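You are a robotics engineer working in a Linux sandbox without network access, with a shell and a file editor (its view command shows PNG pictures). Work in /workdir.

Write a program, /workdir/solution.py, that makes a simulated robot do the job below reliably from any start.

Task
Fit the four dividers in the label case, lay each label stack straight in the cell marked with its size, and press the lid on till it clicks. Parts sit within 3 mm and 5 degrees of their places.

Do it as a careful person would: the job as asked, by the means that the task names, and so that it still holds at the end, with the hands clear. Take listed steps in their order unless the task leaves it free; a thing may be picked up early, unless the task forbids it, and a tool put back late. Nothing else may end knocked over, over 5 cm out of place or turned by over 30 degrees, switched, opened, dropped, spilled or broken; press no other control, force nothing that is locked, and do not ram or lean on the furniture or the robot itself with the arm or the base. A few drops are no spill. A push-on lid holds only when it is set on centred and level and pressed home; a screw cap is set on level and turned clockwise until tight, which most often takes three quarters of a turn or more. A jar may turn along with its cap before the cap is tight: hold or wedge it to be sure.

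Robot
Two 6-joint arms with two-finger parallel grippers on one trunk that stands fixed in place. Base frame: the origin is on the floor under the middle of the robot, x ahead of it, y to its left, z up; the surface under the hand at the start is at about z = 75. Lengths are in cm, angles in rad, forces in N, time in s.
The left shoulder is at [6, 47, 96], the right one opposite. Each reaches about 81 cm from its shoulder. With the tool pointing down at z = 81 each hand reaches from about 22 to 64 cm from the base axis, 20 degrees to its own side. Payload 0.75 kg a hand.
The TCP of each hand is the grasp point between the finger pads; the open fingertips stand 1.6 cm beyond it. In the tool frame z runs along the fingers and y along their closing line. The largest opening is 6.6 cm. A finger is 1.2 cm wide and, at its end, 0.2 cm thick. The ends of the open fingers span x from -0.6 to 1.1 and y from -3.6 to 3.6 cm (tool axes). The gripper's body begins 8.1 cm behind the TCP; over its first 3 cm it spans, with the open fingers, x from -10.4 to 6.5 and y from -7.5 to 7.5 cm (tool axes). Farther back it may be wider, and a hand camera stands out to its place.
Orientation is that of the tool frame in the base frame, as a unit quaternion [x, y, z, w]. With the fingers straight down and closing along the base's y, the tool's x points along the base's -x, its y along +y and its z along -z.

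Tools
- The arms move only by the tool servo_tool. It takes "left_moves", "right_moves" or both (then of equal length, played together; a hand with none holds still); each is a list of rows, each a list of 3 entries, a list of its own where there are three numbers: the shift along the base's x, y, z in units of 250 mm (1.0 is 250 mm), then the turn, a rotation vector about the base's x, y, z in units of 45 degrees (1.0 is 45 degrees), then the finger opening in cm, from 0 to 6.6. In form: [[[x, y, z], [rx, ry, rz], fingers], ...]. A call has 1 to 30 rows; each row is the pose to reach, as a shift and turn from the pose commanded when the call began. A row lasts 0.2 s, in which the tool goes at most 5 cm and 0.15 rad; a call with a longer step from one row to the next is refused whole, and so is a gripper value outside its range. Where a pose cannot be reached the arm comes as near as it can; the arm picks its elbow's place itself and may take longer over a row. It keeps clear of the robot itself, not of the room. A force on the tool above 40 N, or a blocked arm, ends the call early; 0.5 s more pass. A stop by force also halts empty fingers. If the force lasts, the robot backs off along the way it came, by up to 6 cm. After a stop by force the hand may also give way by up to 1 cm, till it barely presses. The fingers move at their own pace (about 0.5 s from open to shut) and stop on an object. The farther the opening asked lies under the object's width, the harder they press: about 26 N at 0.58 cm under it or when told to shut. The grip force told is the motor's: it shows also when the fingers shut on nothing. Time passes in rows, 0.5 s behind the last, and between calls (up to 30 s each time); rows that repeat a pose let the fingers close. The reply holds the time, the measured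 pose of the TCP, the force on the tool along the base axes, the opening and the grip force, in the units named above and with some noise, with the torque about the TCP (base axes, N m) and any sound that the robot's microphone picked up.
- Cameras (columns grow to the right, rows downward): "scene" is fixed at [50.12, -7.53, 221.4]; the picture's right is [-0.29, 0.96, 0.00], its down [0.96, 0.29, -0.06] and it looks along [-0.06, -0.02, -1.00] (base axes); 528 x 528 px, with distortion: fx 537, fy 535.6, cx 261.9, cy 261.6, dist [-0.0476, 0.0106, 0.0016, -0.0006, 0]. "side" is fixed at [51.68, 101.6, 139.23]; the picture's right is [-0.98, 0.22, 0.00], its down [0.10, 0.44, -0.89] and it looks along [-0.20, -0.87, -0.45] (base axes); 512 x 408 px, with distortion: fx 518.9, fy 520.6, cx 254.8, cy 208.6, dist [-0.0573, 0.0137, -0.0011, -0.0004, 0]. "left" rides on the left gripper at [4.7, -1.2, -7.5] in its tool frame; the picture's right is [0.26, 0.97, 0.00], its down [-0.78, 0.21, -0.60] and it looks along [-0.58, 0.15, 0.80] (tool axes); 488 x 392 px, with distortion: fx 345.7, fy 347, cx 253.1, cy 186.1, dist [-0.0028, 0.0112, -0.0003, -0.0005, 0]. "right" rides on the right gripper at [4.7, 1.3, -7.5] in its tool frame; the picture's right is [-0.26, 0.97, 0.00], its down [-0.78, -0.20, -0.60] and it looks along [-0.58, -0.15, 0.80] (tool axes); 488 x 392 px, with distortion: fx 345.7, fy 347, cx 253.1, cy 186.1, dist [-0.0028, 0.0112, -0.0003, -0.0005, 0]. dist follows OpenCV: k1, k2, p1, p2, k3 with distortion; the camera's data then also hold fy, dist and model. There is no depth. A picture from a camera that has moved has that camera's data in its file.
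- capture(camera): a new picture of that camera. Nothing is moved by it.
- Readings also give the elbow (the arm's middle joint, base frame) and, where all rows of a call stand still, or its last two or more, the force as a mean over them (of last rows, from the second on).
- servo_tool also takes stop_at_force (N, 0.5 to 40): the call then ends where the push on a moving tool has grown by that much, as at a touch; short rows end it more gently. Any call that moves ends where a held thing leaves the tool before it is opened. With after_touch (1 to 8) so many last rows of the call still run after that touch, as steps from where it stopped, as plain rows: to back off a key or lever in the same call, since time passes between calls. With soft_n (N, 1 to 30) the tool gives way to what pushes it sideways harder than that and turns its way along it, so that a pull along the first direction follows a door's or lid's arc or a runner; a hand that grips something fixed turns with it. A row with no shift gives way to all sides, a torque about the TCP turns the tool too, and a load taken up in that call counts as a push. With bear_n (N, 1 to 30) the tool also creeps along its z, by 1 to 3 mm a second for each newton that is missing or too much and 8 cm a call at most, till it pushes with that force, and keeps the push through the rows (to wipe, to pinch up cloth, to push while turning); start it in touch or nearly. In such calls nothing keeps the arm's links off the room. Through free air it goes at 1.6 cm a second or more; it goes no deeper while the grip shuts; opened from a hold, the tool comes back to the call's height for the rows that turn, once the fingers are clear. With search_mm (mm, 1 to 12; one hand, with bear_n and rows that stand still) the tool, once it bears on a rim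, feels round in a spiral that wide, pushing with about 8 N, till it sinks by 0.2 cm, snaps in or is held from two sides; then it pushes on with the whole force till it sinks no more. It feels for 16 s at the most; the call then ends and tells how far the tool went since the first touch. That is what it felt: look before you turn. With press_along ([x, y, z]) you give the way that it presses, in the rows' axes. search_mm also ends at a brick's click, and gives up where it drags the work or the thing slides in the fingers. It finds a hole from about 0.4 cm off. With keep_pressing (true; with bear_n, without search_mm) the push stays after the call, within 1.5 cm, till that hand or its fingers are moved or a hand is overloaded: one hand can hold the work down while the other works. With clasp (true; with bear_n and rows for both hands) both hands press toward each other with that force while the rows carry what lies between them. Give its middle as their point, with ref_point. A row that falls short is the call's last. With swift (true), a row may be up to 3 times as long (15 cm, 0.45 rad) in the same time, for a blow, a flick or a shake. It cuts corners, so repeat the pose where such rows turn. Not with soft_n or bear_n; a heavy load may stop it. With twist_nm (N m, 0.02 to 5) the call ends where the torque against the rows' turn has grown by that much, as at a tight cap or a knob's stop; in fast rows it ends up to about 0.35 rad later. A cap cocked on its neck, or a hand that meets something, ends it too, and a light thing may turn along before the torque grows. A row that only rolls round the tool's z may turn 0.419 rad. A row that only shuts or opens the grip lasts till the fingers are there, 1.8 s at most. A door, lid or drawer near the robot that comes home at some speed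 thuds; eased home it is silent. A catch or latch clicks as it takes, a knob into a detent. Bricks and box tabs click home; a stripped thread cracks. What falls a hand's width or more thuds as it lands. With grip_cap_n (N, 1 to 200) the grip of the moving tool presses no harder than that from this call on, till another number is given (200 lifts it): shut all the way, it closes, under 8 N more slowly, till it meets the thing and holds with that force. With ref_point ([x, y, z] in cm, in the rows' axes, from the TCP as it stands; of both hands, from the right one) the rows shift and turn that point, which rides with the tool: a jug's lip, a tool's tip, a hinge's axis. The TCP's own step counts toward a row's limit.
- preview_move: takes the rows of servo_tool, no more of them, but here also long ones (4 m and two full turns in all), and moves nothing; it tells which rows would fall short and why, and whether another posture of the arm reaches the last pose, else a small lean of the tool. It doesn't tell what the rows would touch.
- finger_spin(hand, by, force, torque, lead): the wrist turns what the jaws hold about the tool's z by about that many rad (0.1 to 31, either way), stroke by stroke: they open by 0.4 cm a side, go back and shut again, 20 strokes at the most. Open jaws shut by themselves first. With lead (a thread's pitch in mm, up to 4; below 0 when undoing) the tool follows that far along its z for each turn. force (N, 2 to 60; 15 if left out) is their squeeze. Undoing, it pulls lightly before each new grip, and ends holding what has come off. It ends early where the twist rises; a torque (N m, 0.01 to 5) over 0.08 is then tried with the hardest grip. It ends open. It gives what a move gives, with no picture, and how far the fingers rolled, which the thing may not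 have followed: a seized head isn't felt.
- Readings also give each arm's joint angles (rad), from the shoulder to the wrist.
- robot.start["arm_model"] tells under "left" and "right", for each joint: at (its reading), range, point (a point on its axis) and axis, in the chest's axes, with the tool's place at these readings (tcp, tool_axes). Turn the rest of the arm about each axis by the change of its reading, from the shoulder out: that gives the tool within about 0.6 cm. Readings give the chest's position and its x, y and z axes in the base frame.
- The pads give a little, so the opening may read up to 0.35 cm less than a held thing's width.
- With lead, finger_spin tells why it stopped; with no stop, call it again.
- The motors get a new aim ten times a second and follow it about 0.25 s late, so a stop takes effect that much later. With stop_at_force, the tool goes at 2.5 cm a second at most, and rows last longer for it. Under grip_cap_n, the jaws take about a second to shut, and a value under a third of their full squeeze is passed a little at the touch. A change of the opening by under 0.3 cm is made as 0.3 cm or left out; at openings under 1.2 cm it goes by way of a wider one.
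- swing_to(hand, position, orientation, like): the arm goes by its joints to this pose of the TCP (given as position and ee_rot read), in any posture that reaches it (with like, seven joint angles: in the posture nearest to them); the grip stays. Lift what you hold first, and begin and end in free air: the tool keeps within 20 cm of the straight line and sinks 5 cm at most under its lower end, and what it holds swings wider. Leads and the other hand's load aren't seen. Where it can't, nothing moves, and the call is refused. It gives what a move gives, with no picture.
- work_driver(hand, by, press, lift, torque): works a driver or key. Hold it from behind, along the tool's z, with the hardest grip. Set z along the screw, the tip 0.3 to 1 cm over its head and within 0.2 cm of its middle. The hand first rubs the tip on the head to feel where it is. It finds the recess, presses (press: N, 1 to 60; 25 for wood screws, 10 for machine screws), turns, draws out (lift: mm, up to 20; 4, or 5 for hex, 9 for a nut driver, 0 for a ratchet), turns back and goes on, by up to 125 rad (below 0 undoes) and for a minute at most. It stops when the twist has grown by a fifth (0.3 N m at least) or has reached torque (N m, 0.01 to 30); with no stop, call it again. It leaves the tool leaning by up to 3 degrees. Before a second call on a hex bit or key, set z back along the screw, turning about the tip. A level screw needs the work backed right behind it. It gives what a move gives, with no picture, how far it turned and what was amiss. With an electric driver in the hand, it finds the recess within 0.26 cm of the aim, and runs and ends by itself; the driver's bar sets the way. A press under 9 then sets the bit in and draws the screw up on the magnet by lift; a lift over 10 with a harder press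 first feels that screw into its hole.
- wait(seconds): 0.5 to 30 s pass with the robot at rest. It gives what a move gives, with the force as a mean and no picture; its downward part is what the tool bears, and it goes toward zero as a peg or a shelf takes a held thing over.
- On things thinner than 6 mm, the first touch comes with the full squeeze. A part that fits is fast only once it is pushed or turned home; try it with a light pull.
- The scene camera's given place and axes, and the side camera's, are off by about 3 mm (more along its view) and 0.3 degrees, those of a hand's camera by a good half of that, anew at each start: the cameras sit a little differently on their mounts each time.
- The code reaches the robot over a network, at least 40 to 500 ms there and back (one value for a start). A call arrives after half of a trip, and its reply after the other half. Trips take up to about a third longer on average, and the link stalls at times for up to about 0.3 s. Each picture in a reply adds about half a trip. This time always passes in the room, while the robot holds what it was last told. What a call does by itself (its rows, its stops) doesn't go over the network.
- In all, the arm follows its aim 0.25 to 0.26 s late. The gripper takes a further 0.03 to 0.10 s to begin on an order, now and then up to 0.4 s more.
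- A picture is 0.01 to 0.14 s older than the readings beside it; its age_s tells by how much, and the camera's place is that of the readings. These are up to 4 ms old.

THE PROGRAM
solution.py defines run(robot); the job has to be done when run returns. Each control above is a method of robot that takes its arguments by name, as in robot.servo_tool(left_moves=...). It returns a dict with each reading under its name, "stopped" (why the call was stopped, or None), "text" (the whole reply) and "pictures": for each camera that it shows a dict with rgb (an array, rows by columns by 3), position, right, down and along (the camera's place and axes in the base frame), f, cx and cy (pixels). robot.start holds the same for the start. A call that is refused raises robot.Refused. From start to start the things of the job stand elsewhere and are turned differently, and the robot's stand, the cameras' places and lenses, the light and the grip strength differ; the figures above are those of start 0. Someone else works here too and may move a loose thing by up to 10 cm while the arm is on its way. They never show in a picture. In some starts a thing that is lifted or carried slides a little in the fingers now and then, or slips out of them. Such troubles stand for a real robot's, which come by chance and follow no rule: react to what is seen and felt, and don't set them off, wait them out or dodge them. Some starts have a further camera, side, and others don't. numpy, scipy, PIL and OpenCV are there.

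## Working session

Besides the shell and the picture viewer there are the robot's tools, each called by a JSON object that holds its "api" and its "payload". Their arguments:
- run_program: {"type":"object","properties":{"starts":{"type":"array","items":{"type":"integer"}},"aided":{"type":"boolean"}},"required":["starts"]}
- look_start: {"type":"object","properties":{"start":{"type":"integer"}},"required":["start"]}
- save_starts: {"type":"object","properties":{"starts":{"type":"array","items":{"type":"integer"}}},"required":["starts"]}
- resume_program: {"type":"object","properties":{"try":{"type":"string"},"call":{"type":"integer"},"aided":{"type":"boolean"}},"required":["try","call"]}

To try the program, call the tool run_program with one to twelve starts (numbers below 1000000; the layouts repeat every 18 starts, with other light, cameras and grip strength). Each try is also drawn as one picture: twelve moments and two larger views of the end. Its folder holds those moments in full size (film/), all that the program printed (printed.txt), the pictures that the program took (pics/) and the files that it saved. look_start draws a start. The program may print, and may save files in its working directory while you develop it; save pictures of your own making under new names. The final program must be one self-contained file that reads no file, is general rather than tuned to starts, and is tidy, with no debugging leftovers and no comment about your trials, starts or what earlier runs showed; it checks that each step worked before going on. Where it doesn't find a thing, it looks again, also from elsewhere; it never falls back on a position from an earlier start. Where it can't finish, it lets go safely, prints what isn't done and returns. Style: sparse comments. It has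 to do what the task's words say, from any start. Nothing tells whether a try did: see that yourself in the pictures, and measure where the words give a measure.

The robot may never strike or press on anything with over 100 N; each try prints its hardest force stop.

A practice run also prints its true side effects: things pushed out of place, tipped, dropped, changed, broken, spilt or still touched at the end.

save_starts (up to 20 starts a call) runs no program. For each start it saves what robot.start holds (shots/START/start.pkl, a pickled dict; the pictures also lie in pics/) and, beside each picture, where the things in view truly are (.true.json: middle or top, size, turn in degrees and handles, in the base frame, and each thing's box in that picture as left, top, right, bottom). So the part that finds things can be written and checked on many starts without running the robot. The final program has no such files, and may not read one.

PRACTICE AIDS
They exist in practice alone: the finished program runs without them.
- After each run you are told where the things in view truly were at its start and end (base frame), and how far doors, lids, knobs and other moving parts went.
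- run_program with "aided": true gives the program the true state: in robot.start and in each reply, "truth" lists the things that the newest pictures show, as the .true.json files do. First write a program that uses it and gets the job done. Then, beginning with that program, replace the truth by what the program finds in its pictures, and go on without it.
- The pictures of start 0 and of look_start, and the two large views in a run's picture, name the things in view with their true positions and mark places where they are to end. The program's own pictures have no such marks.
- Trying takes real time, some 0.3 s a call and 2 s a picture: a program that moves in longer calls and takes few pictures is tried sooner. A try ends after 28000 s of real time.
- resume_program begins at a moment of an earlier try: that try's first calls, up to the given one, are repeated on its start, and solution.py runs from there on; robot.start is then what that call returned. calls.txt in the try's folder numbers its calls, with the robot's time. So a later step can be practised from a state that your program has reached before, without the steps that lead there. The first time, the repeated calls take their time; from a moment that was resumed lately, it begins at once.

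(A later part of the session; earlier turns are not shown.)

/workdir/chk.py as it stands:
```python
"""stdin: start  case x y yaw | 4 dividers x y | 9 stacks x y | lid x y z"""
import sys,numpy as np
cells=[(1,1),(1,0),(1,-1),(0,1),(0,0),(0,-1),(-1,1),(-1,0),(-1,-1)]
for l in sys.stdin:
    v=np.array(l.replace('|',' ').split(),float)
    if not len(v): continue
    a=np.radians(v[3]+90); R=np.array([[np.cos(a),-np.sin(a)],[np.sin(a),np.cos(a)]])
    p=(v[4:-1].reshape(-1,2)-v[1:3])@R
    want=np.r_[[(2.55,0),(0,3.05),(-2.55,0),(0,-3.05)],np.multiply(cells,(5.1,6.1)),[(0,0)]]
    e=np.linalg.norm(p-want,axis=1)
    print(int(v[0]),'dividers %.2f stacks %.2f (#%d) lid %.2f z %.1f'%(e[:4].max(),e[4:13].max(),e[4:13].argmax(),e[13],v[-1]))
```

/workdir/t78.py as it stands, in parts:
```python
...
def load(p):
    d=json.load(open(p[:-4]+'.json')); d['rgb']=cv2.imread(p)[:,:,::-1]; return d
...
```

{"api": "run_program", "payload": {"starts": [5000,5001,5002,5003,5004,5005,5006,5007,5008,5009,5010,5011]}}

```text
start 5000: the program ran to its end; ended at 840 s after 616 calls; force stops 0; side effects: none; picture: runs/037_start5000/film.png
truly, at the start (base frame, cm): label case middle [52.0, -10.1, 76.5], turned -88.0 degrees; long divider middle [47.4, -27.3, 76.4], turned 5.0 degrees; short divider middle [47.7, -30.8, 76.4], turned 5.0 degrees; long divider middle [48.0, -34.3, 76.4], turned 5.0 degrees; short divider middle [48.3, -37.8, 76.4], turned 5.0 degrees; label stack middle [47.9, 6.3, 76.5], turned -89.0 degrees; label stack middle [42.9, 23.0, 76.5], turned -97.0 degrees; label stack middle [54.6, 14.3, 76.5], turned -95.0 degrees; label stack middle [41.8, 6.9, 76.5], turned -100.0 degrees; label stack middle [55.1, 22.4, 76.5], turned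 -87.0 degrees; label stack middle [54.0, 6.0, 76.5], turned -97.0 degrees; label stack middle [49.0, 22.6, 76.5], turned -87.0 degrees; label stack middle [42.4, 14.8, 76.5], turned -89.0 degrees; label stack middle [48.5, 14.6, 76.5], turned -94.0 degrees; case lid middle [49.5, -51.3, 77.0], turned -85.0 degrees; label stack tray middle [48.5, 14.5, 75.6], turned -94.0 degrees
truly, at the end (base frame, cm): label case middle [47.0, -10.2, 76.5], turned -92.0 degrees; long divider middle [49.5, -10.3, 76.4], turned -92.0 degrees; short divider middle [47.1, -7.2, 76.4], turned -2.0 degrees; long divider middle [44.4, -10.1, 76.4], turned -92.0 degrees; short divider middle [46.9, -13.2, 76.4], turned -2.0 degrees; label stack middle [52.2, -4.3, 76.5], turned -92.0 degrees; label stack middle [52.1, -10.3, 76.5], turned -92.0 degrees; label stack middle [51.7, -16.4, 76.5], turned -92.0 degrees; label stack middle [47.1, -4.0, 76.5], turned -92.0 degrees; label stack middle [47.0, -10.2, 76.5], turned -92.0 degrees; label stack middle [46.7, -16.3, 76.5], turned -92.0 degrees; label stack middle [42.2, -4.0, 76.5], turned -92.0 degrees; label stack middle [41.7, -10.1, 76.5], turned -91.0 degrees; label stack middle [41.6, -16.1, 76.5], turned -92.0 degrees; case lid middle [47.0, -10.2, 79.0], turned -92.0 degrees
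short divider: it sticks above its place
S: it lies askew

start 5001: the program ran to its end; ended at 524 s after 388 calls; force stops 0; side effects: none; picture: runs/037_start5001/film.png
truly, at the start (base frame, cm): label case middle [32.2, -1.0, 76.5], turned -91.0 degrees; long divider middle [35.4, -16.1, 76.4], turned 2.0 degrees; short divider middle [35.5, -19.6, 76.4], turned 2.0 degrees; long divider middle [35.6, -23.1, 76.4], turned 2.0 degrees; short divider middle [35.7, -26.6, 76.4], turned 2.0 degrees; label stack middle [33.7, 15.6, 76.5], turned -81.0 degrees; label stack middle [26.3, 31.4, 76.5], turned -88.0 degrees; label stack middle [39.1, 24.5, 76.5], turned -87.0 degrees; label stack middle [27.6, 15.3, 76.5], turned -92.0 degrees; label stack middle [38.5, 32.6, 76.5], turned -78.0 degrees; label stack middle [39.8, 16.2, 76.5], turned -89.0 degrees; label stack middle [32.4, 31.9, 76.5], turned -79.0 degrees; label stack middle [27.0, 23.2, 76.5], turned -81.0 degrees; label stack middle [33.1, 23.9, 76.5], turned -85.0 degrees; case lid middle [36.0, -40.2, 77.0], turned -88.0 degrees; label stack tray middle [33.1, 23.8, 75.6], turned -85.0 degrees
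truly, at the end (base frame, cm): label case middle [33.8, -0.7, 76.5], turned -92.0 degrees; long divider middle [36.4, -0.8, 76.4], turned -92.0 degrees; short divider middle [33.9, 2.4, 76.4], turned -2.0 degrees; long divider middle [31.3, -0.6, 76.4], turned -92.0 degrees; short divider middle [33.7, -3.7, 76.4], turned -2.0 degrees; label stack middle [39.2, 5.2, 76.5], turned -92.0 degrees; label stack middle [39.0, -1.0, 76.5], turned -92.0 degrees; label stack middle [38.7, -7.0, 76.5], turned -91.0 degrees; label stack middle [34.0, 5.3, 76.5], turned -92.0 degrees; label stack middle [33.9, -0.7, 76.5], turned -92.0 degrees; label stack middle [33.6, -6.8, 76.5], turned -92.0 degrees; label stack middle [29.0, 5.5, 76.5], turned -92.0 degrees; label stack middle [28.8, -0.5, 76.5], turned -92.0 degrees; label stack middle [28.6, -6.7, 76.5], turned -92.0 degrees; case lid middle [33.8, -0.7, 79.0], turned -92.0 degrees; label stack tray middle [33.1, 23.8, 75.6], turned -85.0 degrees

start 5002: the program ran to its end; ended at 768 s after 524 calls; force stops 0; side effects: none; picture: runs/037_start5002/film.png
truly, at the start (base frame, cm): label case middle [53.3, -11.3, 76.5], turned -91.0 degrees; long divider middle [52.7, -26.2, 76.4], turned 0.0 degrees; short divider middle [52.7, -29.7, 76.4], turned 0.0 degrees; long divider middle [52.7, -33.2, 76.4], turned 0.0 degrees; short divider middle [52.7, -36.7, 76.4], turned 0.0 degrees; label stack middle [55.1, 6.1, 76.5], turned -90.0 degrees; label stack middle [50.4, 22.9, 76.5], turned -98.0 degrees; label stack middle [61.9, 14.0, 76.5], turned -96.0 degrees; label stack middle [49.0, 6.8, 76.5], turned -101.0 degrees; label stack middle [62.5, 22.0, 76.5], turned -88.0 degrees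; label stack middle [61.2, 5.6, 76.5], turned -98.0 degrees; label stack middle [56.4, 22.4, 76.5], turned -88.0 degrees; label stack middle [49.7, 14.6, 76.5], turned -90.0 degrees; label stack middle [55.8, 14.3, 76.5], turned -95.0 degrees; case lid middle [52.7, -50.3, 77.0], turned -90.0 degrees; divider tray middle [52.7, -42.0, 75.6], turned -90.0 degrees
truly, at the end (base frame, cm): label case middle [46.5, -9.1, 76.5], turned -93.0 degrees; long divider middle [49.0, -9.3, 76.4], turned -93.0 degrees; short divider middle [46.7, -6.1, 76.4], turned -3.0 degrees; long divider middle [43.9, -9.0, 76.4], turned -93.0 degrees; short divider middle [46.3, -12.2, 76.4], turned -3.0 degrees; label stack middle [51.8, -3.3, 76.5], turned -93.0 degrees; label stack middle [51.6, -9.5, 76.5], turned -93.0 degrees; label stack middle [51.2, -15.4, 76.5], turned -94.0 degrees; label stack middle [46.9, -3.0, 76.5], turned -93.0 degrees; label stack middle [46.4, -9.1, 76.5], turned -93.0 degrees; label stack middle [46.2, -15.2, 76.5], turned -93.0 degrees; label stack middle [41.5, -2.7, 76.5], turned -93.0 degrees; label stack middle [41.4, -8.8, 76.5], turned -93.0 degrees; label stack middle [41.1, -14.9, 76.5], turned -93.0 degrees; case lid middle [46.5, -9.1, 79.0], turned -93.0 degrees
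long divider: the case is not where it was
S: it lies askew

start 5003: the program ran to its end; ended at 862 s after 549 calls; force stops 0; side effects: none; picture: runs/037_start5003/film.png
truly, at the start (base frame, cm): label case middle [45.5, -21.4, 76.5], turned -93.0 degrees; long divider middle [46.3, -38.2, 76.4], turned -7.0 degrees; short divider middle [45.8, -41.7, 76.4], turned -7.0 degrees; long divider middle [45.4, -45.2, 76.4], turned -7.0 degrees; short divider middle [45.0, -48.6, 76.4], turned -7.0 degrees; label stack middle [44.0, -3.4, 76.5], turned -89.0 degrees; label stack middle [38.9, 13.2, 76.5], turned -97.0 degrees; label stack middle [50.6, 4.6, 76.5], turned -95.0 degrees; label stack middle [37.9, -2.9, 76.5], turned -100.0 degrees; label stack middle [51.1, 12.7, 76.5], turned -87.0 degrees; label stack middle [50.1, -3.7, 76.5], turned -97.0 degrees; label stack middle [45.0, 12.9, 76.5], turned -87.0 degrees; label stack middle [38.4, 5.0, 76.5], turned -89.0 degrees; label stack middle [44.5, 4.8, 76.5], turned -94.0 degrees; case lid middle [43.3, -62.1, 77.0], turned -97.0 degrees; label stack tray middle [44.5, 4.8, 75.6], turned -94.0 degrees
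truly, at the end (base frame, cm): label case middle [43.7, -21.1, 76.5], turned -95.0 degrees; long divider middle [46.3, -21.3, 76.4], turned -95.0 degrees; short divider middle [44.0, -18.1, 76.4], turned -5.0 degrees; long divider middle [41.2, -20.9, 76.4], turned -95.0 degrees; short divider middle [43.5, -24.2, 76.4], turned -5.0 degrees; label stack middle [49.4, -15.5, 76.5], turned -95.0 degrees; label stack middle [48.9, -21.6, 76.5], turned -95.0 degrees; label stack middle [48.3, -27.7, 76.5], turned -95.0 degrees; label stack middle [44.2, -15.0, 76.5], turned -95.0 degrees; label stack middle [43.8, -21.1, 76.5], turned -95.0 degrees; label stack middle [43.3, -27.2, 76.5], turned -95.0 degrees; label stack middle [39.2, -14.6, 76.5], turned -95.0 degrees; label stack middle [38.7, -20.6, 76.5], turned -95.0 degrees; label stack middle [38.2, -26.8, 76.5], turned -95.0 degrees; case lid middle [43.7, -21.1, 79.0], turned -95.0 degrees
5XL: it lies askew
6XL: it lies askew
6XL: it lies askew
M: it lies askew

start 5004: the program ran to its end; ended at 811 s after 484 calls; force stops 0; side effects: none; picture: runs/037_start5004/film.png
truly, at the start (base frame, cm): label case middle [46.7, -11.6, 76.5], turned -89.0 degrees; long divider middle [42.6, -27.8, 76.4], turned 2.0 degrees; short divider middle [42.7, -31.3, 76.4], turned 2.0 degrees; long divider middle [42.8, -34.8, 76.4], turned 2.0 degrees; short divider middle [42.9, -38.3, 76.4], turned 2.0 degrees; label stack middle [43.8, 6.3, 76.5], turned -86.0 degrees; label stack middle [37.7, 22.6, 76.5], turned -93.0 degrees; label stack middle [49.9, 14.7, 76.5], turned -92.0 degrees; label stack middle [37.7, 6.4, 76.5], turned -96.0 degrees; label stack middle [49.9, 22.8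, 76.5], turned -83.0 degrees; label stack middle [49.9, 6.3, 76.5], turned -94.0 degrees; label stack middle [43.8, 22.6, 76.5], turned -83.0 degrees; label stack middle [37.7, 14.3, 76.5], turned -85.0 degrees; label stack middle [43.8, 14.5, 76.5], turned -90.0 degrees; case lid middle [43.4, -51.9, 77.0], turned -88.0 degrees; label stack tray middle [43.8, 14.5, 75.6], turned -90.0 degrees
truly, at the end (base frame, cm): label case middle [45.3, -11.9, 76.5], turned -92.0 degrees; long divider middle [47.9, -12.0, 76.4], turned -92.0 degrees; short divider middle [45.4, -8.9, 76.4], turned -1.0 degrees; long divider middle [42.8, -11.9, 76.4], turned -92.0 degrees; short divider middle [45.2, -15.0, 76.4], turned -2.0 degrees; label stack middle [50.7, -5.9, 76.5], turned -92.0 degrees; label stack middle [50.4, -12.1, 76.5], turned -92.0 degrees; label stack middle [50.2, -18.3, 76.5], turned -92.0 degrees; label stack middle [45.5, -5.8, 76.5], turned -92.0 degrees; label stack middle [45.3, -11.9, 76.5], turned -92.0 degrees; label stack middle [45.1, -18.0, 76.5], turned -92.0 degrees; label stack middle [40.4, -5.8, 76.5], turned -92.0 degrees; label stack middle [40.3, -11.9, 76.5], turned -92.0 degrees; label stack middle [40.0, -17.9, 76.5], turned -92.0 degrees; case lid middle [45.3, -11.9, 79.0], turned -91.0 degrees

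start 5005: the program ran to its end; ended at 618 s after 427 calls; force stops 0; side effects: none; picture: runs/037_start5005/film.png
truly, at the start (base frame, cm): label case middle [42.0, -5.1, 76.5], turned -89.0 degrees; long divider middle [40.5, -21.4, 76.4], turned -1.0 degrees; short divider middle [40.4, -24.9, 76.4], turned -1.0 degrees; long divider middle [40.4, -28.4, 76.4], turned -1.0 degrees; short divider middle [40.3, -31.9, 76.4], turned -1.0 degrees; label stack middle [37.9, 11.5, 76.5], turned -83.0 degrees; label stack middle [31.1, 27.5, 76.5], turned -90.0 degrees; label stack middle [43.6, 20.2, 76.5], turned -89.0 degrees; label stack middle [31.8, 11.4, 76.5], turned -94.0 degrees; label stack middle [43.3, 28.3, 76.5], turned -80.0 degrees; label stack middle [44.0, 11.9, 76.5], turned -91.0 degrees; label stack middle [37.2, 27.8, 76.5], turned -81.0 degrees; label stack middle [31.5, 19.3, 76.5], turned -82.0 degrees; label stack middle [37.5, 19.8, 76.5], turned -87.0 degrees; case lid middle [40.2, -45.5, 77.0], turned -91.0 degrees; label stack tray middle [37.6, 19.7, 75.6], turned -87.0 degrees
truly, at the end (base frame, cm): label case middle [40.4, -4.4, 76.5], turned -90.0 degrees; long divider middle [43.0, -4.4, 76.4], turned -90.0 degrees; short divider middle [40.5, -1.3, 76.4], turned 0.0 degrees; long divider middle [37.9, -4.4, 76.4], turned -90.0 degrees; short divider middle [40.4, -7.4, 76.4], turned 0.0 degrees; label stack middle [45.5, 1.7, 76.5], turned -90.0 degrees; label stack middle [45.6, -4.4, 76.5], turned -90.0 degrees; label stack middle [45.5, -10.5, 76.5], turned -90.0 degrees; label stack middle [40.5, 1.7, 76.5], turned -90.0 degrees; label stack middle [40.5, -4.4, 76.5], turned -90.0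 degrees; label stack middle [40.5, -10.5, 76.5], turned -90.0 degrees; label stack middle [35.3, 1.7, 76.5], turned -90.0 degrees; label stack middle [35.3, -4.4, 76.5], turned -90.0 degrees; label stack middle [35.3, -10.5, 76.5], turned -91.0 degrees; case lid middle [40.4, -4.4, 79.0], turned -90.0 degrees; label stack tray middle [37.6, 19.7, 75.6], turned -87.0 degrees

start 5006: the program ran to its end; ended at 598 s after 426 calls; force stops 0; side effects: none; picture: runs/037_start5006/film.png
truly, at the start (base frame, cm): label case middle [36.3, -11.4, 76.5], turned -91.0 degrees; long divider middle [33.3, -27.2, 76.4], turned 4.0 degrees; short divider middle [33.6, -30.7, 76.4], turned 4.0 degrees; long divider middle [33.9, -34.2, 76.4], turned 4.0 degrees; short divider middle [34.1, -37.7, 76.4], turned 4.0 degrees; label stack middle [34.9, 5.5, 76.5], turned -88.0 degrees; label stack middle [29.5, 22.0, 76.5], turned -95.0 degrees; label stack middle [41.4, 13.6, 76.5], turned -94.0 degrees; label stack middle [28.8, 5.9, 76.5], turned -99.0 degrees; label stack middle [41.7, 21.7, 76.5], turned -85.0 degrees; label stack middle [41.0, 5.3, 76.5], turned -96.0 degrees; label stack middle [35.6, 21.8, 76.5], turned -86.0 degrees; label stack middle [29.2, 13.8, 76.5], turned -88.0 degrees; label stack middle [35.3, 13.7, 76.5], turned -93.0 degrees; case lid middle [35.2, -51.3, 77.0], turned -86.0 degrees; label stack tray middle [35.3, 13.7, 75.6], turned -92.0 degrees
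truly, at the end (base frame, cm): label case middle [37.9, -11.2, 76.5], turned -93.0 degrees; long divider middle [40.4, -11.4, 76.4], turned -93.0 degrees; short divider middle [38.0, -8.2, 76.4], turned -3.0 degrees; long divider middle [35.3, -11.1, 76.4], turned -93.0 degrees; short divider middle [37.8, -14.3, 76.4], turned -3.0 degrees; label stack middle [43.3, -5.4, 76.5], turned -93.0 degrees; label stack middle [43.1, -11.5, 76.5], turned -93.0 degrees; label stack middle [42.7, -17.6, 76.5], turned -93.0 degrees; label stack middle [38.1, -5.1, 76.5], turned -93.0 degrees; label stack middle [37.9, -11.3, 76.5], turned -93.0 degrees; label stack middle [37.6, -17.3, 76.5], turned -93.0 degrees; label stack middle [33.2, -5.0, 76.5], turned -93.0 degrees; label stack middle [32.9, -11.1, 76.5], turned -92.0 degrees; label stack middle [32.5, -17.1, 76.5], turned -93.0 degrees; case lid middle [37.9, -11.2, 79.0], turned -93.0 degrees; label stack tray middle [35.3, 13.7, 75.6], turned -92.0 degrees

start 5007: the program ran to its end; ended at 633 s after 457 calls; force stops 0; side effects: none; picture: runs/037_start5007/film.png
truly, at the start (base frame, cm): label case middle [43.6, -15.9, 76.5], turned -96.0 degrees; long divider middle [43.8, -32.1, 76.4], turned 0.0 degrees; short divider middle [43.8, -35.6, 76.4], turned 0.0 degrees; long divider middle [43.8, -39.1, 76.4], turned 0.0 degrees; short divider middle [43.8, -42.6, 76.4], turned 0.0 degrees; label stack middle [42.9, 1.3, 76.5], turned -83.0 degrees; label stack middle [36.0, 17.3, 76.5], turned -90.0 degrees; label stack middle [48.6, 10.0, 76.5], turned -89.0 degrees; label stack middle [36.8, 1.2, 76.5], turned -94.0 degrees; label stack middle [48.2, 18.1, 76.5], turned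 -80.0 degrees; label stack middle [49.0, 1.7, 76.5], turned -91.0 degrees; label stack middle [42.1, 17.6, 76.5], turned -81.0 degrees; label stack middle [36.4, 9.1, 76.5], turned -82.0 degrees; label stack middle [42.5, 9.6, 76.5], turned -87.0 degrees; case lid middle [43.8, -56.2, 77.0], turned -90.0 degrees; label stack tray middle [42.5, 9.5, 75.6], turned -87.0 degrees
truly, at the end (base frame, cm): label case middle [42.6, -15.2, 76.5], turned -98.0 degrees; long divider middle [45.1, -15.6, 76.4], turned -98.0 degrees; short divider middle [43.0, -12.2, 76.4], turned -8.0 degrees; long divider middle [40.0, -14.8, 76.4], turned -98.0 degrees; short divider middle [42.1, -18.2, 76.4], turned -8.0 degrees; label stack middle [48.5, -9.9, 76.5], turned -99.0 degrees; label stack middle [47.7, -15.9, 76.5], turned -99.0 degrees; label stack middle [46.7, -21.9, 76.5], turned -98.0 degrees; label stack middle [43.4, -9.1, 76.5], turned -99.0 degrees; label stack middle [42.5, -15.2, 76.5], turned -98.0 degrees; label stack middle [41.7, -21.2, 76.5], turned -98.0 degrees; label stack middle [38.5, -8.5, 76.5], turned -98.0 degrees; label stack middle [37.8, -14.5, 76.5], turned -98.0 degrees; label stack middle [36.6, -20.5, 76.5], turned -98.0 degrees; case lid middle [42.6, -15.2, 79.0], turned -98.0 degrees
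S: the S is not where it was

start 5008: the program ran to its end; ended at 806 s after 577 calls; force stops 0; side effects: none; picture: runs/037_start5008/film.png
truly, at the start (base frame, cm): label case middle [52.3, -11.8, 76.5], turned -94.0 degrees; long divider middle [50.7, -26.8, 76.4], turned -1.0 degrees; short divider middle [50.7, -30.3, 76.4], turned -1.0 degrees; long divider middle [50.6, -33.8, 76.4], turned -1.0 degrees; short divider middle [50.6, -37.3, 76.4], turned -1.0 degrees; label stack middle [48.9, 5.8, 76.5], turned -82.0 degrees; label stack middle [41.9, 21.7, 76.5], turned -90.0 degrees; label stack middle [54.6, 14.5, 76.5], turned -88.0 degrees; label stack middle [42.8, 5.6, 76.5], turned -93.0 degrees; label stack middle [54.1, 22.6, 76.5], turned -80.0 degrees; label stack middle [55.0, 6.2, 76.5], turned -90.0 degrees; label stack middle [48.0, 22.1, 76.5], turned -80.0 degrees; label stack middle [42.4, 13.5, 76.5], turned -82.0 degrees; label stack middle [48.5, 14.0, 76.5], turned -87.0 degrees; case lid middle [50.4, -50.9, 77.0], turned -91.0 degrees; label stack tray middle [48.5, 14.0, 75.6], turned -87.0 degrees
truly, at the end (base frame, cm): label case middle [49.3, -12.5, 76.5], turned -98.0 degrees; long divider middle [51.8, -12.8, 76.4], turned -98.0 degrees; short divider middle [49.7, -9.4, 76.4], turned -8.0 degrees; long divider middle [46.7, -12.1, 76.4], turned -98.0 degrees; short divider middle [48.9, -15.5, 76.4], turned -8.0 degrees; label stack middle [55.2, -7.1, 76.5], turned -98.0 degrees; label stack middle [54.2, -13.1, 76.5], turned -98.0 degrees; label stack middle [53.5, -19.2, 76.5], turned -98.0 degrees; label stack middle [50.0, -6.5, 76.5], turned -98.0 degrees; label stack middle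 [49.3, -12.6, 76.5], turned -98.0 degrees; label stack middle [48.4, -18.5, 76.5], turned -97.0 degrees; label stack middle [45.1, -5.8, 76.5], turned -98.0 degrees; label stack middle [44.2, -11.8, 76.5], turned -98.0 degrees; label stack middle [43.4, -17.9, 76.5], turned -98.0 degrees; case lid middle [49.3, -12.5, 79.0], turned -97.0 degrees
S: it lies askew
S: it lies askew

start 5009: the program ran to its end; ended at 702 s after 508 calls; force stops 0; side effects: none; picture: runs/037_start5009/film.png
truly, at the start (base frame, cm): label case middle [50.5, -6.0, 76.5], turned -90.0 degrees; long divider middle [51.2, -20.6, 76.4], turned -1.0 degrees; short divider middle [51.2, -24.1, 76.4], turned -1.0 degrees; long divider middle [51.1, -27.6, 76.4], turned -1.0 degrees; short divider middle [51.1, -31.1, 76.4], turned -1.0 degrees; label stack middle [50.3, 10.5, 76.5], turned -88.0 degrees; label stack middle [44.8, 27.0, 76.5], turned -95.0 degrees; label stack middle [56.7, 18.6, 76.5], turned -94.0 degrees; label stack middle [44.2, 10.8, 76.5], turned -98.0 degrees; label stack middle [57.0, 26.7, 76.5], turned -85.0 degrees; label stack middle [56.4, 10.3, 76.5], turned -96.0 degrees; label stack middle [50.9, 26.8, 76.5], turned -85.0 degrees; label stack middle [44.5, 18.7, 76.5], turned -87.0 degrees; label stack middle [50.6, 18.7, 76.5], turned -92.0 degrees; case lid middle [50.9, -44.7, 77.0], turned -91.0 degrees; label stack tray middle [50.6, 18.7, 75.6], turned -92.0 degrees
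truly, at the end (base frame, cm): label case middle [42.3, -5.7, 76.5], turned -93.0 degrees; long divider middle [44.8, -5.8, 76.4], turned -93.0 degrees; short divider middle [42.4, -2.7, 76.4], turned -3.0 degrees; long divider middle [39.7, -5.6, 76.4], turned -93.0 degrees; short divider middle [42.1, -8.8, 76.4], turned -3.0 degrees; label stack middle [47.7, 0.1, 76.5], turned -93.0 degrees; label stack middle [47.4, -5.9, 76.5], turned -93.0 degrees; label stack middle [47.0, -12.0, 76.5], turned -93.0 degrees; label stack middle [42.7, 0.4, 76.5], turned -92.0 degrees; label stack middle [42.2, -5.7, 76.5], turned -93.0 degrees; label stack middle [42.0, -11.7, 76.5], turned -93.0 degrees; label stack middle [37.6, 0.7, 76.5], turned -92.0 degrees; label stack middle [37.3, -5.5, 76.5], turned -93.0 degrees; label stack middle [36.9, -11.6, 76.5], turned -93.0 degrees; case lid middle [42.3, -5.7, 79.0], turned -93.0 degrees
short divider: it does not meet the wall

start 5010: the program ran to its end; ended at 604 s after 439 calls; force stops 0; side effects: none; picture: runs/037_start5010/film.png
truly, at the start (base frame, cm): label case middle [41.8, -1.1, 76.5], turned -91.0 degrees; long divider middle [46.5, -17.1, 76.4], turned -3.0 degrees; short divider middle [46.3, -20.6, 76.4], turned -3.0 degrees; long divider middle [46.1, -24.1, 76.4], turned -3.0 degrees; short divider middle [45.9, -27.6, 76.4], turned -3.0 degrees; label stack middle [42.9, 16.0, 76.5], turned -91.0 degrees; label stack middle [38.3, 32.8, 76.5], turned -98.0 degrees; label stack middle [49.7, 23.8, 76.5], turned -97.0 degrees; label stack middle [36.8, 16.7, 76.5], turned -101.0 degrees; label stack middle [50.5, 31.9, 76.5], turned -88.0 degrees; label stack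 middle [49.0, 15.5, 76.5], turned -99.0 degrees; label stack middle [44.4, 32.3, 76.5], turned -88.0 degrees; label stack middle [37.6, 24.6, 76.5], turned -90.0 degrees; label stack middle [43.6, 24.2, 76.5], turned -95.0 degrees; case lid middle [45.1, -41.2, 77.0], turned -93.0 degrees; label stack tray middle [43.6, 24.2, 75.6], turned -95.0 degrees
truly, at the end (base frame, cm): label case middle [40.9, -0.8, 76.5], turned -94.0 degrees; long divider middle [43.4, -1.0, 76.4], turned -94.0 degrees; short divider middle [41.1, 2.2, 76.4], turned -4.0 degrees; long divider middle [38.3, -0.6, 76.4], turned -94.0 degrees; short divider middle [40.7, -3.8, 76.4], turned -4.0 degrees; label stack middle [46.3, 4.9, 76.5], turned -94.0 degrees; label stack middle [45.9, -1.1, 76.5], turned -94.0 degrees; label stack middle [45.5, -7.3, 76.5], turned -94.0 degrees; label stack middle [41.3, 5.3, 76.5], turned -94.0 degrees; label stack middle [40.8, -0.8, 76.5], turned -94.0 degrees; label stack middle [40.5, -6.9, 76.5], turned -94.0 degrees; label stack middle [36.1, 5.5, 76.5], turned -94.0 degrees; label stack middle [35.8, -0.5, 76.5], turned -94.0 degrees; label stack middle [35.3, -6.5, 76.5], turned -94.0 degrees; case lid middle [40.9, -0.8, 79.0], turned -94.0 degrees
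S: it left the fingers

start 5011: the program ran to its end; ended at 738 s after 484 calls; force stops 0; side effects: none; picture: runs/037_start5011/film.png
truly, at the start (base frame, cm): label case middle [50.5, -15.3, 76.5], turned -86.0 degrees; long divider middle [49.1, -30.8, 76.4], turned 1.0 degrees; short divider middle [49.2, -34.3, 76.4], turned 1.0 degrees; long divider middle [49.3, -37.8, 76.4], turned 1.0 degrees; short divider middle [49.3, -41.3, 76.4], turned 1.0 degrees; label stack middle [48.8, 1.3, 76.5], turned -86.0 degrees; label stack middle [42.7, 17.6, 76.5], turned -93.0 degrees; label stack middle [54.9, 9.7, 76.5], turned -92.0 degrees; label stack middle [42.7, 1.4, 76.5], turned -96.0 degrees; label stack middle [54.9, 17.8, 76.5], turned -83.0 degrees; label stack middle [54.9, 1.3, 76.5], turned -94.0 degrees; label stack middle [48.8, 17.6, 76.5], turned -83.0 degrees; label stack middle [42.7, 9.3, 76.5], turned -85.0 degrees; label stack middle [48.8, 9.5, 76.5], turned -90.0 degrees; case lid middle [49.6, -54.8, 77.0], turned -89.0 degrees; label stack tray middle [48.8, 9.5, 75.6], turned -90.0 degrees
truly, at the end (base frame, cm): label case middle [49.0, -15.5, 76.5], turned -87.0 degrees; long divider middle [51.6, -15.4, 76.4], turned -87.0 degrees; short divider middle [48.9, -12.5, 76.4], turned 3.0 degrees; long divider middle [46.5, -15.7, 76.4], turned -87.0 degrees; short divider middle [49.2, -18.6, 76.4], turned 3.0 degrees; label stack middle [53.9, -9.2, 76.5], turned -87.0 degrees; label stack middle [54.0, -15.3, 76.5], turned -87.0 degrees; label stack middle [54.4, -21.4, 76.5], turned -87.0 degrees; label stack middle [48.6, -9.4, 76.5], turned -88.0 degrees; label stack middle [49.0, -15.6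, 76.5], turned -87.0 degrees; label stack middle [49.3, -21.5, 76.5], turned -87.0 degrees; label stack middle [43.6, -9.6, 76.5], turned -87.0 degrees; label stack middle [44.0, -15.7, 76.5], turned -88.0 degrees; label stack middle [44.2, -21.8, 76.5], turned -87.0 degrees; case lid middle [49.0, -15.5, 79.0], turned -87.0 degrees
```

```bash
cd /workdir && cmp solution.py final_036.py && cmp solution.py runs/037_start5000/solution.py && echo "same file as run" && python chk.py <<'E'
5000 47.0 -10.2 -92 | 49.5 -10.3 47.1 -7.2 44.4 -10.1 46.9 -13.2 | 52.2 -4.3 52.1 -10.3 51.7 -16.4 47.1 -4.0 47.0 -10.2 46.7 -16.3 42.2 -4.0 41.7 -10.1 41.6 -16.1 | 47.0 -10.2 79.0
5001 33.8 -0.7 -92 | 36.4 -0.8 33.9 2.4 31.3 -0.6 33.7 -3.7 | 39.2 5.2 39.0 -1.0 38.7 -7.0 34.0 5.3 33.9 -0.7 33.6 -6.8 29.0 5.5 28.8 -0.5 28.6 -6.7 | 33.8 -0.7 79.0
5002 46.5 -9.1 -93 | 49.0 -9.3 46.7 -6.1 43.9 -9.0 46.3 -12.2 | 51.8 -3.3 51.6 -9.5 51.2 -15.4 46.9 -3.0 46.4 -9.1 46.2 -15.2 41.5 -2.7 41.4 -8.8 41.1 -14.9 | 46.5 -9.1 79.0
5003 43.7 -21.1 -95 | 46.3 -21.3 44.0 -18.1 41.2 -20.9 43.5 -24.2 | 49.4 -15.5 48.9 -21.6 48.3 -27.7 44.2 -15.0 43.8 -21.1 43.3 -27.2 39.2 -14.6 38.7 -20.6 38.2 -26.8 | 43.7 -21.1 79.0
5004 45.3 -11.9 -92 | 47.9 -12.0 45.4 -8.9 42.8 -11.9 45.2 -15.0 | 50.7 -5.9 50.4 -12.1 50.2 -18.3 45.5 -5.8 45.3 -11.9 45.1 -18.0 40.4 -5.8 40.3 -11.9 40.0 -17.9 | 45.3 -11.9 79.0
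5005 40.4 -4.4 -90 | 43.0 -4.4 40.5 -1.3 37.9 -4.4 40.4 -7.4 | 45.5 1.7 45.6 -4.4 45.5 -10.5 40.5 1.7 40.5 -4.4 40.5 -10.5 35.3 1.7 35.3 -4.4 35.3 -10.5 | 40.4 -4.4 79.0
5006 37.9 -11.2 -93 | 40.4 -11.4 38.0 -8.2 35.3 -11.1 37.8 -14.3 | 43.3 -5.4 43.1 -11.5 42.7 -17.6 38.1 -5.1 37.9 -11.3 37.6 -17.3 33.2 -5.0 32.9 -11.1 32.5 -17.1 | 37.9 -11.2 79.0
5007 42.6 -15.2 -98 | 45.1 -15.6 43.0 -12.2 40.0 -14.8 42.1 -18.2 | 48.5 -9.9 47.7 -15.9 46.7 -21.9 43.4 -9.1 42.5 -15.2 41.7 -21.2 38.5 -8.5 37.8 -14.5 36.6 -20.5 | 42.6 -15.2 79.0
5008 49.3 -12.5 -98 | 51.8 -12.8 49.7 -9.4 46.7 -12.1 48.9 -15.5 | 55.2 -7.1 54.2 -13.1 53.5 -19.2 50.0 -6.5 49.3 -12.6 48.4 -18.5 45.1 -5.8 44.2 -11.8 43.4 -17.9 | 49.3 -12.5 79.0
5009 42.3 -5.7 -93 | 44.8 -5.8 42.4 -2.7 39.7 -5.6 42.1 -8.8 | 47.7 0.1 47.4 -5.9 47.0 -12.0 42.7 0.4 42.2 -5.7 42.0 -11.7 37.6 0.7 37.3 -5.5 36.9 -11.6 | 42.3 -5.7 79.0
5010 40.9 -0.8 -94 | 43.4 -1.0 41.1 2.2 38.3 -0.6 40.7 -3.8 | 46.3 4.9 45.9 -1.1 45.5 -7.3 41.3 5.3 40.8 -0.8 40.5 -6.9 36.1 5.5 35.8 -0.5 35.3 -6.5 | 40.9 -0.8 79.0
5011 49.0 -15.5 -87 | 51.6 -15.4 48.9 -12.5 46.5 -15.7 49.2 -18.6 | 53.9 -9.2 54.0 -15.3 54.4 -21.4 48.6 -9.4 49.0 -15.6 49.3 -21.5 43.6 -9.6 44.0 -15.7 44.2 -21.8 | 49.0 -15.5 79.0
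E
grep -H . runs/037_*/printed.txt; grep -il "click\|snap\|thud" runs/037_*/calls.txt; tail -5 runs/037_start5010/calls.txt
```

```text
same file as run
5000 dividers 0.05 stacks 0.22 (#7) lid 0.00 z 79.0
5001 dividers 0.05 stacks 0.16 (#1) lid 0.00 z 79.0
5002 dividers 0.08 stacks 0.23 (#6) lid 0.00 z 79.0
5003 dividers 0.09 stacks 0.13 (#5) lid 0.00 z 79.0
5004 dividers 0.10 stacks 0.20 (#7) lid 0.00 z 79.0
5005 dividers 0.11 stacks 0.10 (#1) lid 0.00 z 79.0
5006 dividers 0.08 stacks 0.19 (#7) lid 0.00 z 79.0
5007 dividers 0.09 stacks 0.25 (#7) lid 0.00 z 79.0
5008 dividers 0.09 stacks 0.19 (#1) lid 0.00 z 79.0
5009 dividers 0.08 stacks 0.11 (#7) lid 0.00 z 79.0
5010 dividers 0.06 stacks 0.20 (#6) lid 0.00 z 79.0
5011 dividers 0.08 stacks 0.14 (#0) lid 0.00 z 79.0
runs/037_start5000/printed.txt:short divider: it sticks above its place
runs/037_start5000/printed.txt:S: it lies askew
runs/037_start5002/printed.txt:long divider: the case is not where it was
runs/037_start5002/printed.txt:S: it lies askew
runs/037_start5003/printed.txt:5XL: it lies askew
runs/037_start5003/printed.txt:6XL: it lies askew
runs/037_start5003/printed.txt:6XL: it lies askew
runs/037_start5003/printed.txt:M: it lies askew
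runs/037_start5007/printed.txt:S: the S is not where it was
runs/037_start5008/printed.txt:S: it lies askew
runs/037_start5008/printed.txt:S: it lies askew
runs/037_start5009/printed.txt:short divider: it does not meet the wall
runs/037_start5010/printed.txt:S: it left the fingers
435 590.6 s servo_tool
436 592.0 s servo_tool
437 598.6 s servo_tool
438 600.0 s servo_tool
439 604.0 s servo_tool
```

View /workdir/runs/037_start5010/film.png

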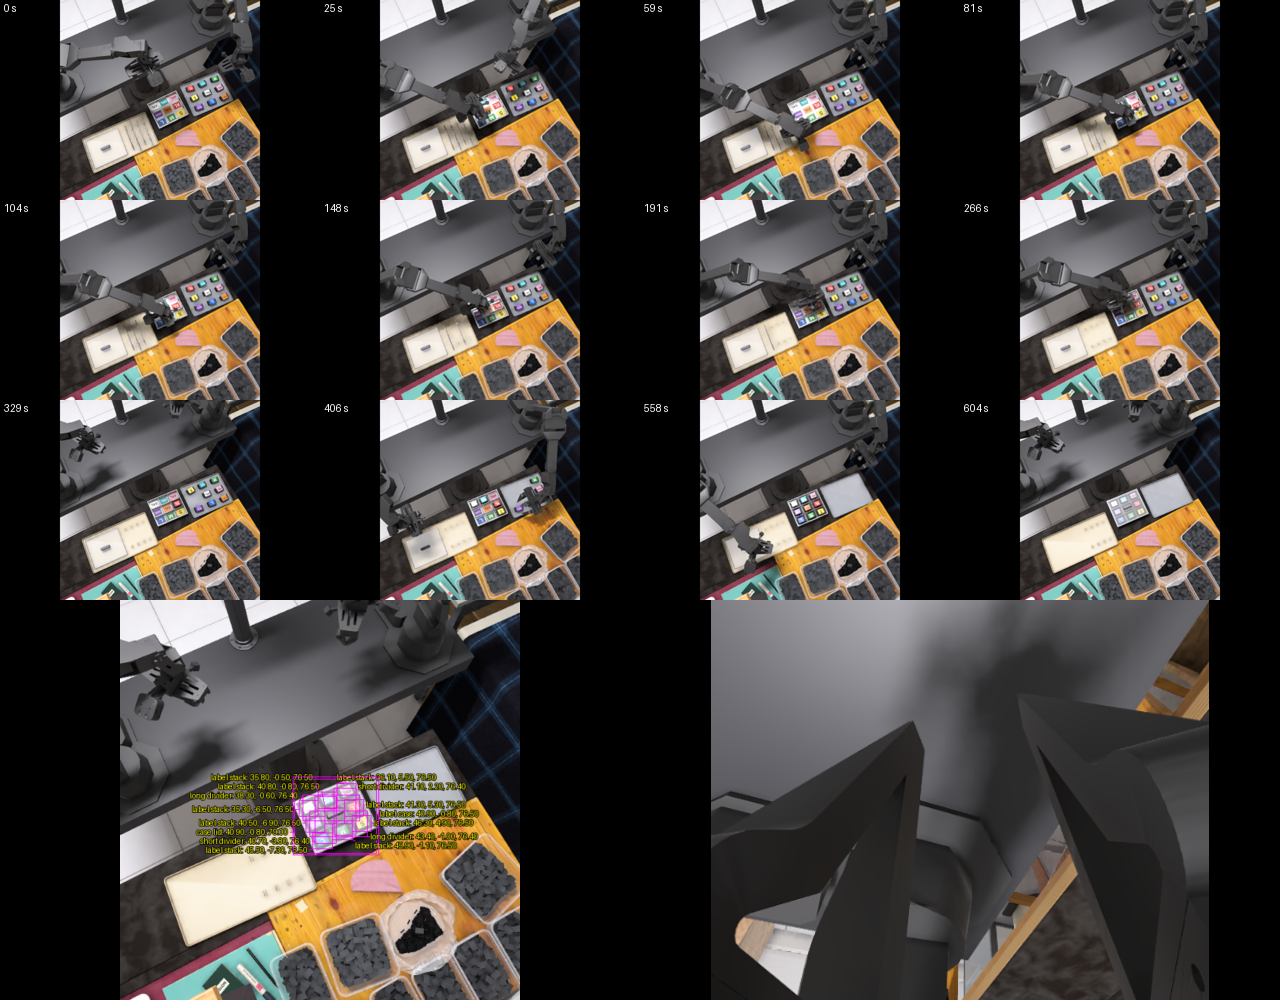

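```bash
cd /workdir && python - <<'E'
import cv2,numpy as np,glob,json,os
ims=[]
for s in range(5000,5012):
    ps=sorted(glob.glob(f'runs/037_start{s}/pics/*_right.png'))
    c=[p for p in ps if json.load(open(p[:-4]+'.json'))['position'][2]>100 and int(os.path.basename(p)[:3])>300]
    im=cv2.imread(c[-1]); im=((im/255.)**.75*255).astype(np.uint8)[:330,40:450].copy()
    cv2.putText(im,f'{s} {os.path.basename(c[-1])[:3]}',(5,320),0,.7,(0,255,255),2); ims.append(im)
cv2.imwrite('m1.png',np.vstack([np.hstack(ims[i:i+4]) for i in range(0,12,4)]))
def around(s,n0,n1):
    ps=sorted(glob.glob(f'runs/037_start{s}/pics/*.png'))
    k=[i for i,p in enumerate(ps) if 'scene' in p and int(os.path.basename(p)[:3])>20][0]
    out=[]
    for p in ps[k-n0:k+n1]:
        im=cv2.resize(cv2.imread(p),(400,320)); cv2.putText(im,f'{s} {os.path.basename(p)[:-4]}',(5,20),0,.6,(0,255,255),2); out.append(im)
    return np.hstack(out)
cv2.imwrite('m2.png',np.vstack([around(5010,2,2),around(5007,2,2),around(5002,2,2)]))
E
```

```text
(no output)
```

View /workdir/m1.png

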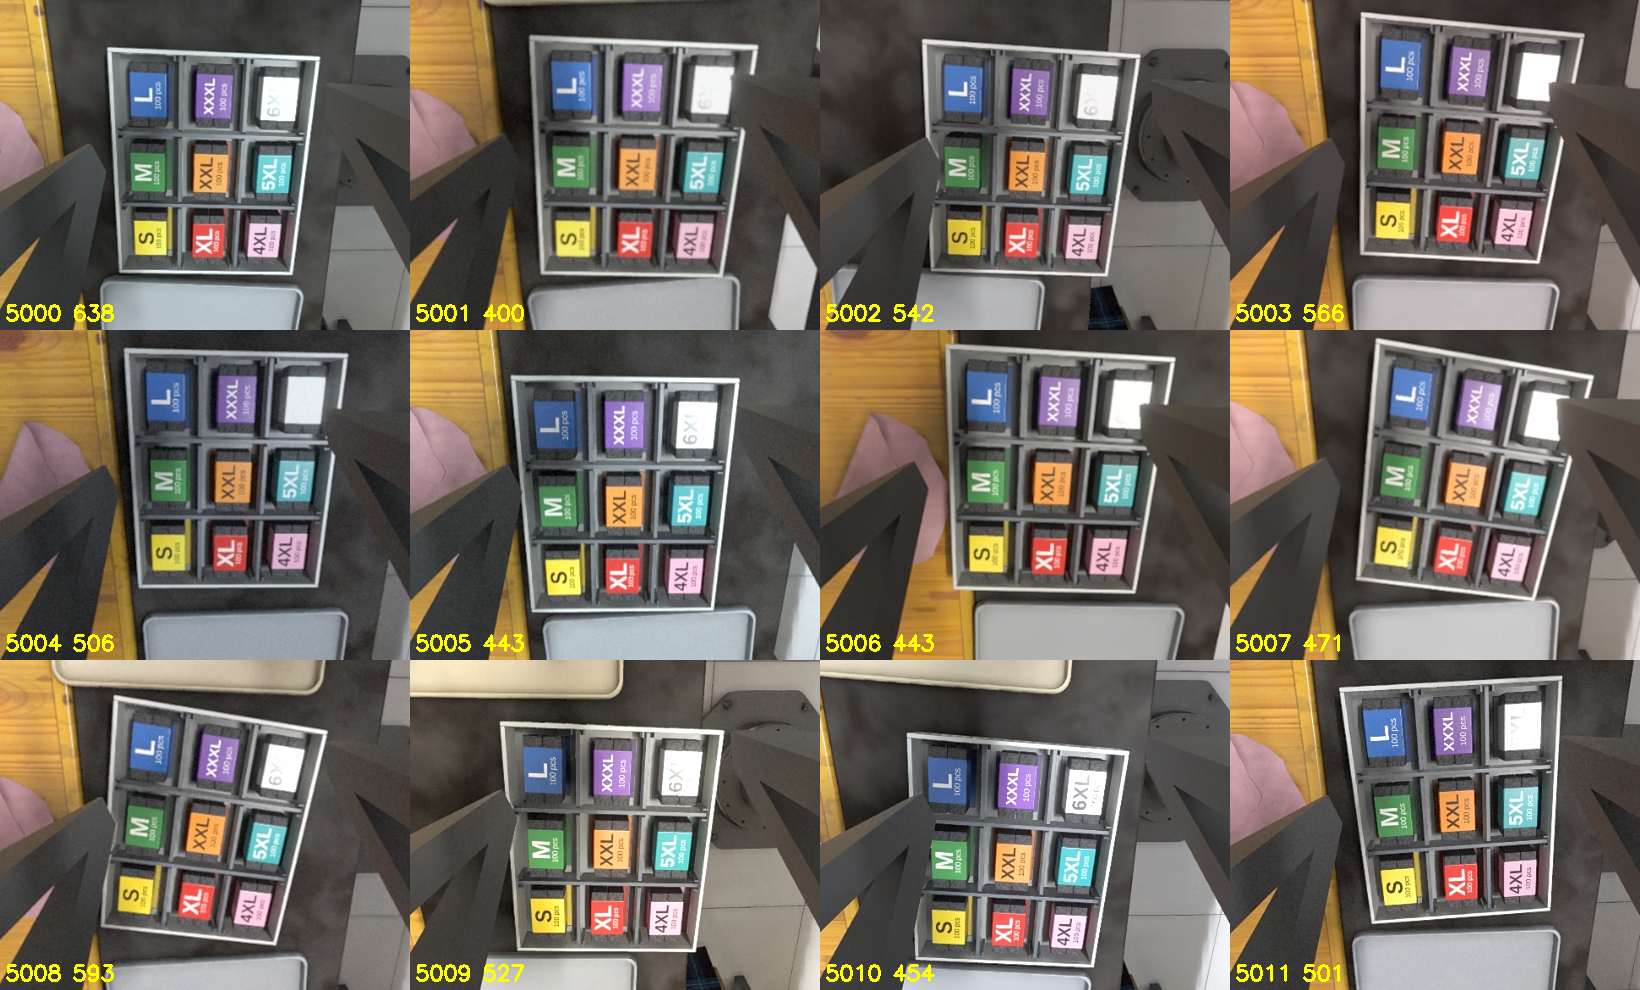

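View /workdir/m2.png

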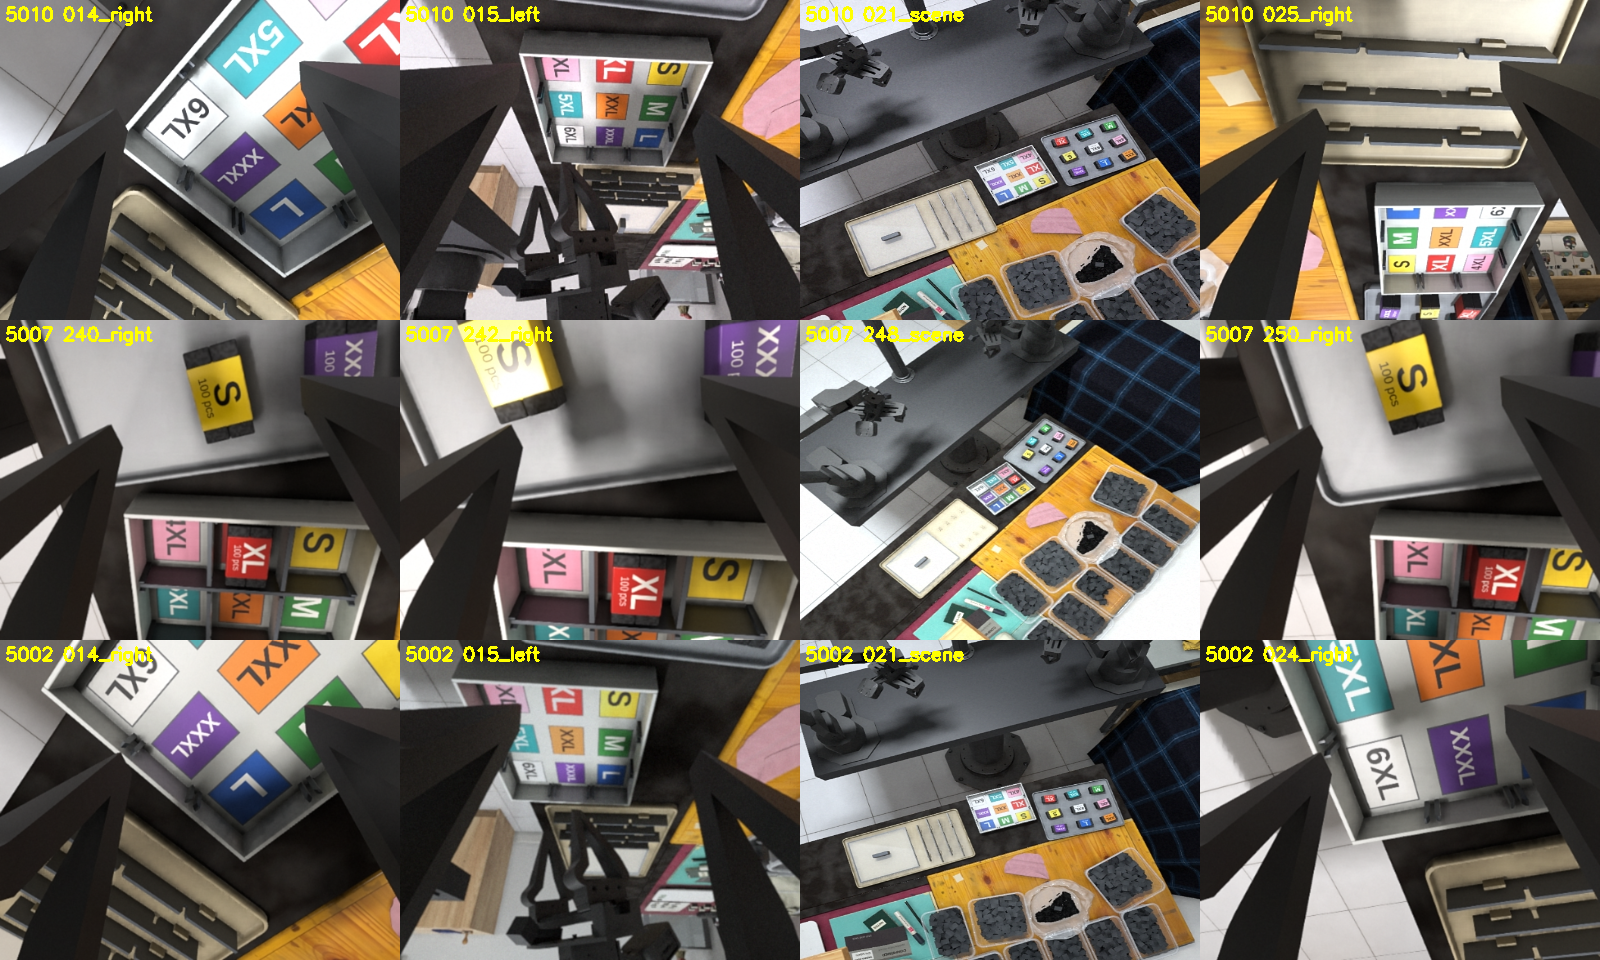

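```bash
cd /workdir && python - <<'E'
import cv2,numpy as np,glob,json,os
def around(s,n0,n1):
    ps=sorted(glob.glob(f'runs/037_start{s}/pics/*.png'))
    k=[i for i,p in enumerate(ps) if 'scene' in p and int(os.path.basename(p)[:3])>25][0]
    out=[]
    for p in ps[k-n0:k+n1]:
        im=cv2.resize(cv2.imread(p),(400,320)); cv2.putText(im,f'{s} {os.path.basename(p)[:-4]}',(5,20),0,.6,(0,255,255),2); out.append(im)
    return np.hstack(out)
cv2.imwrite('m2.png',np.vstack([around(5010,2,2),around(5002,2,2)]))
E
```

```text
(no output)
```

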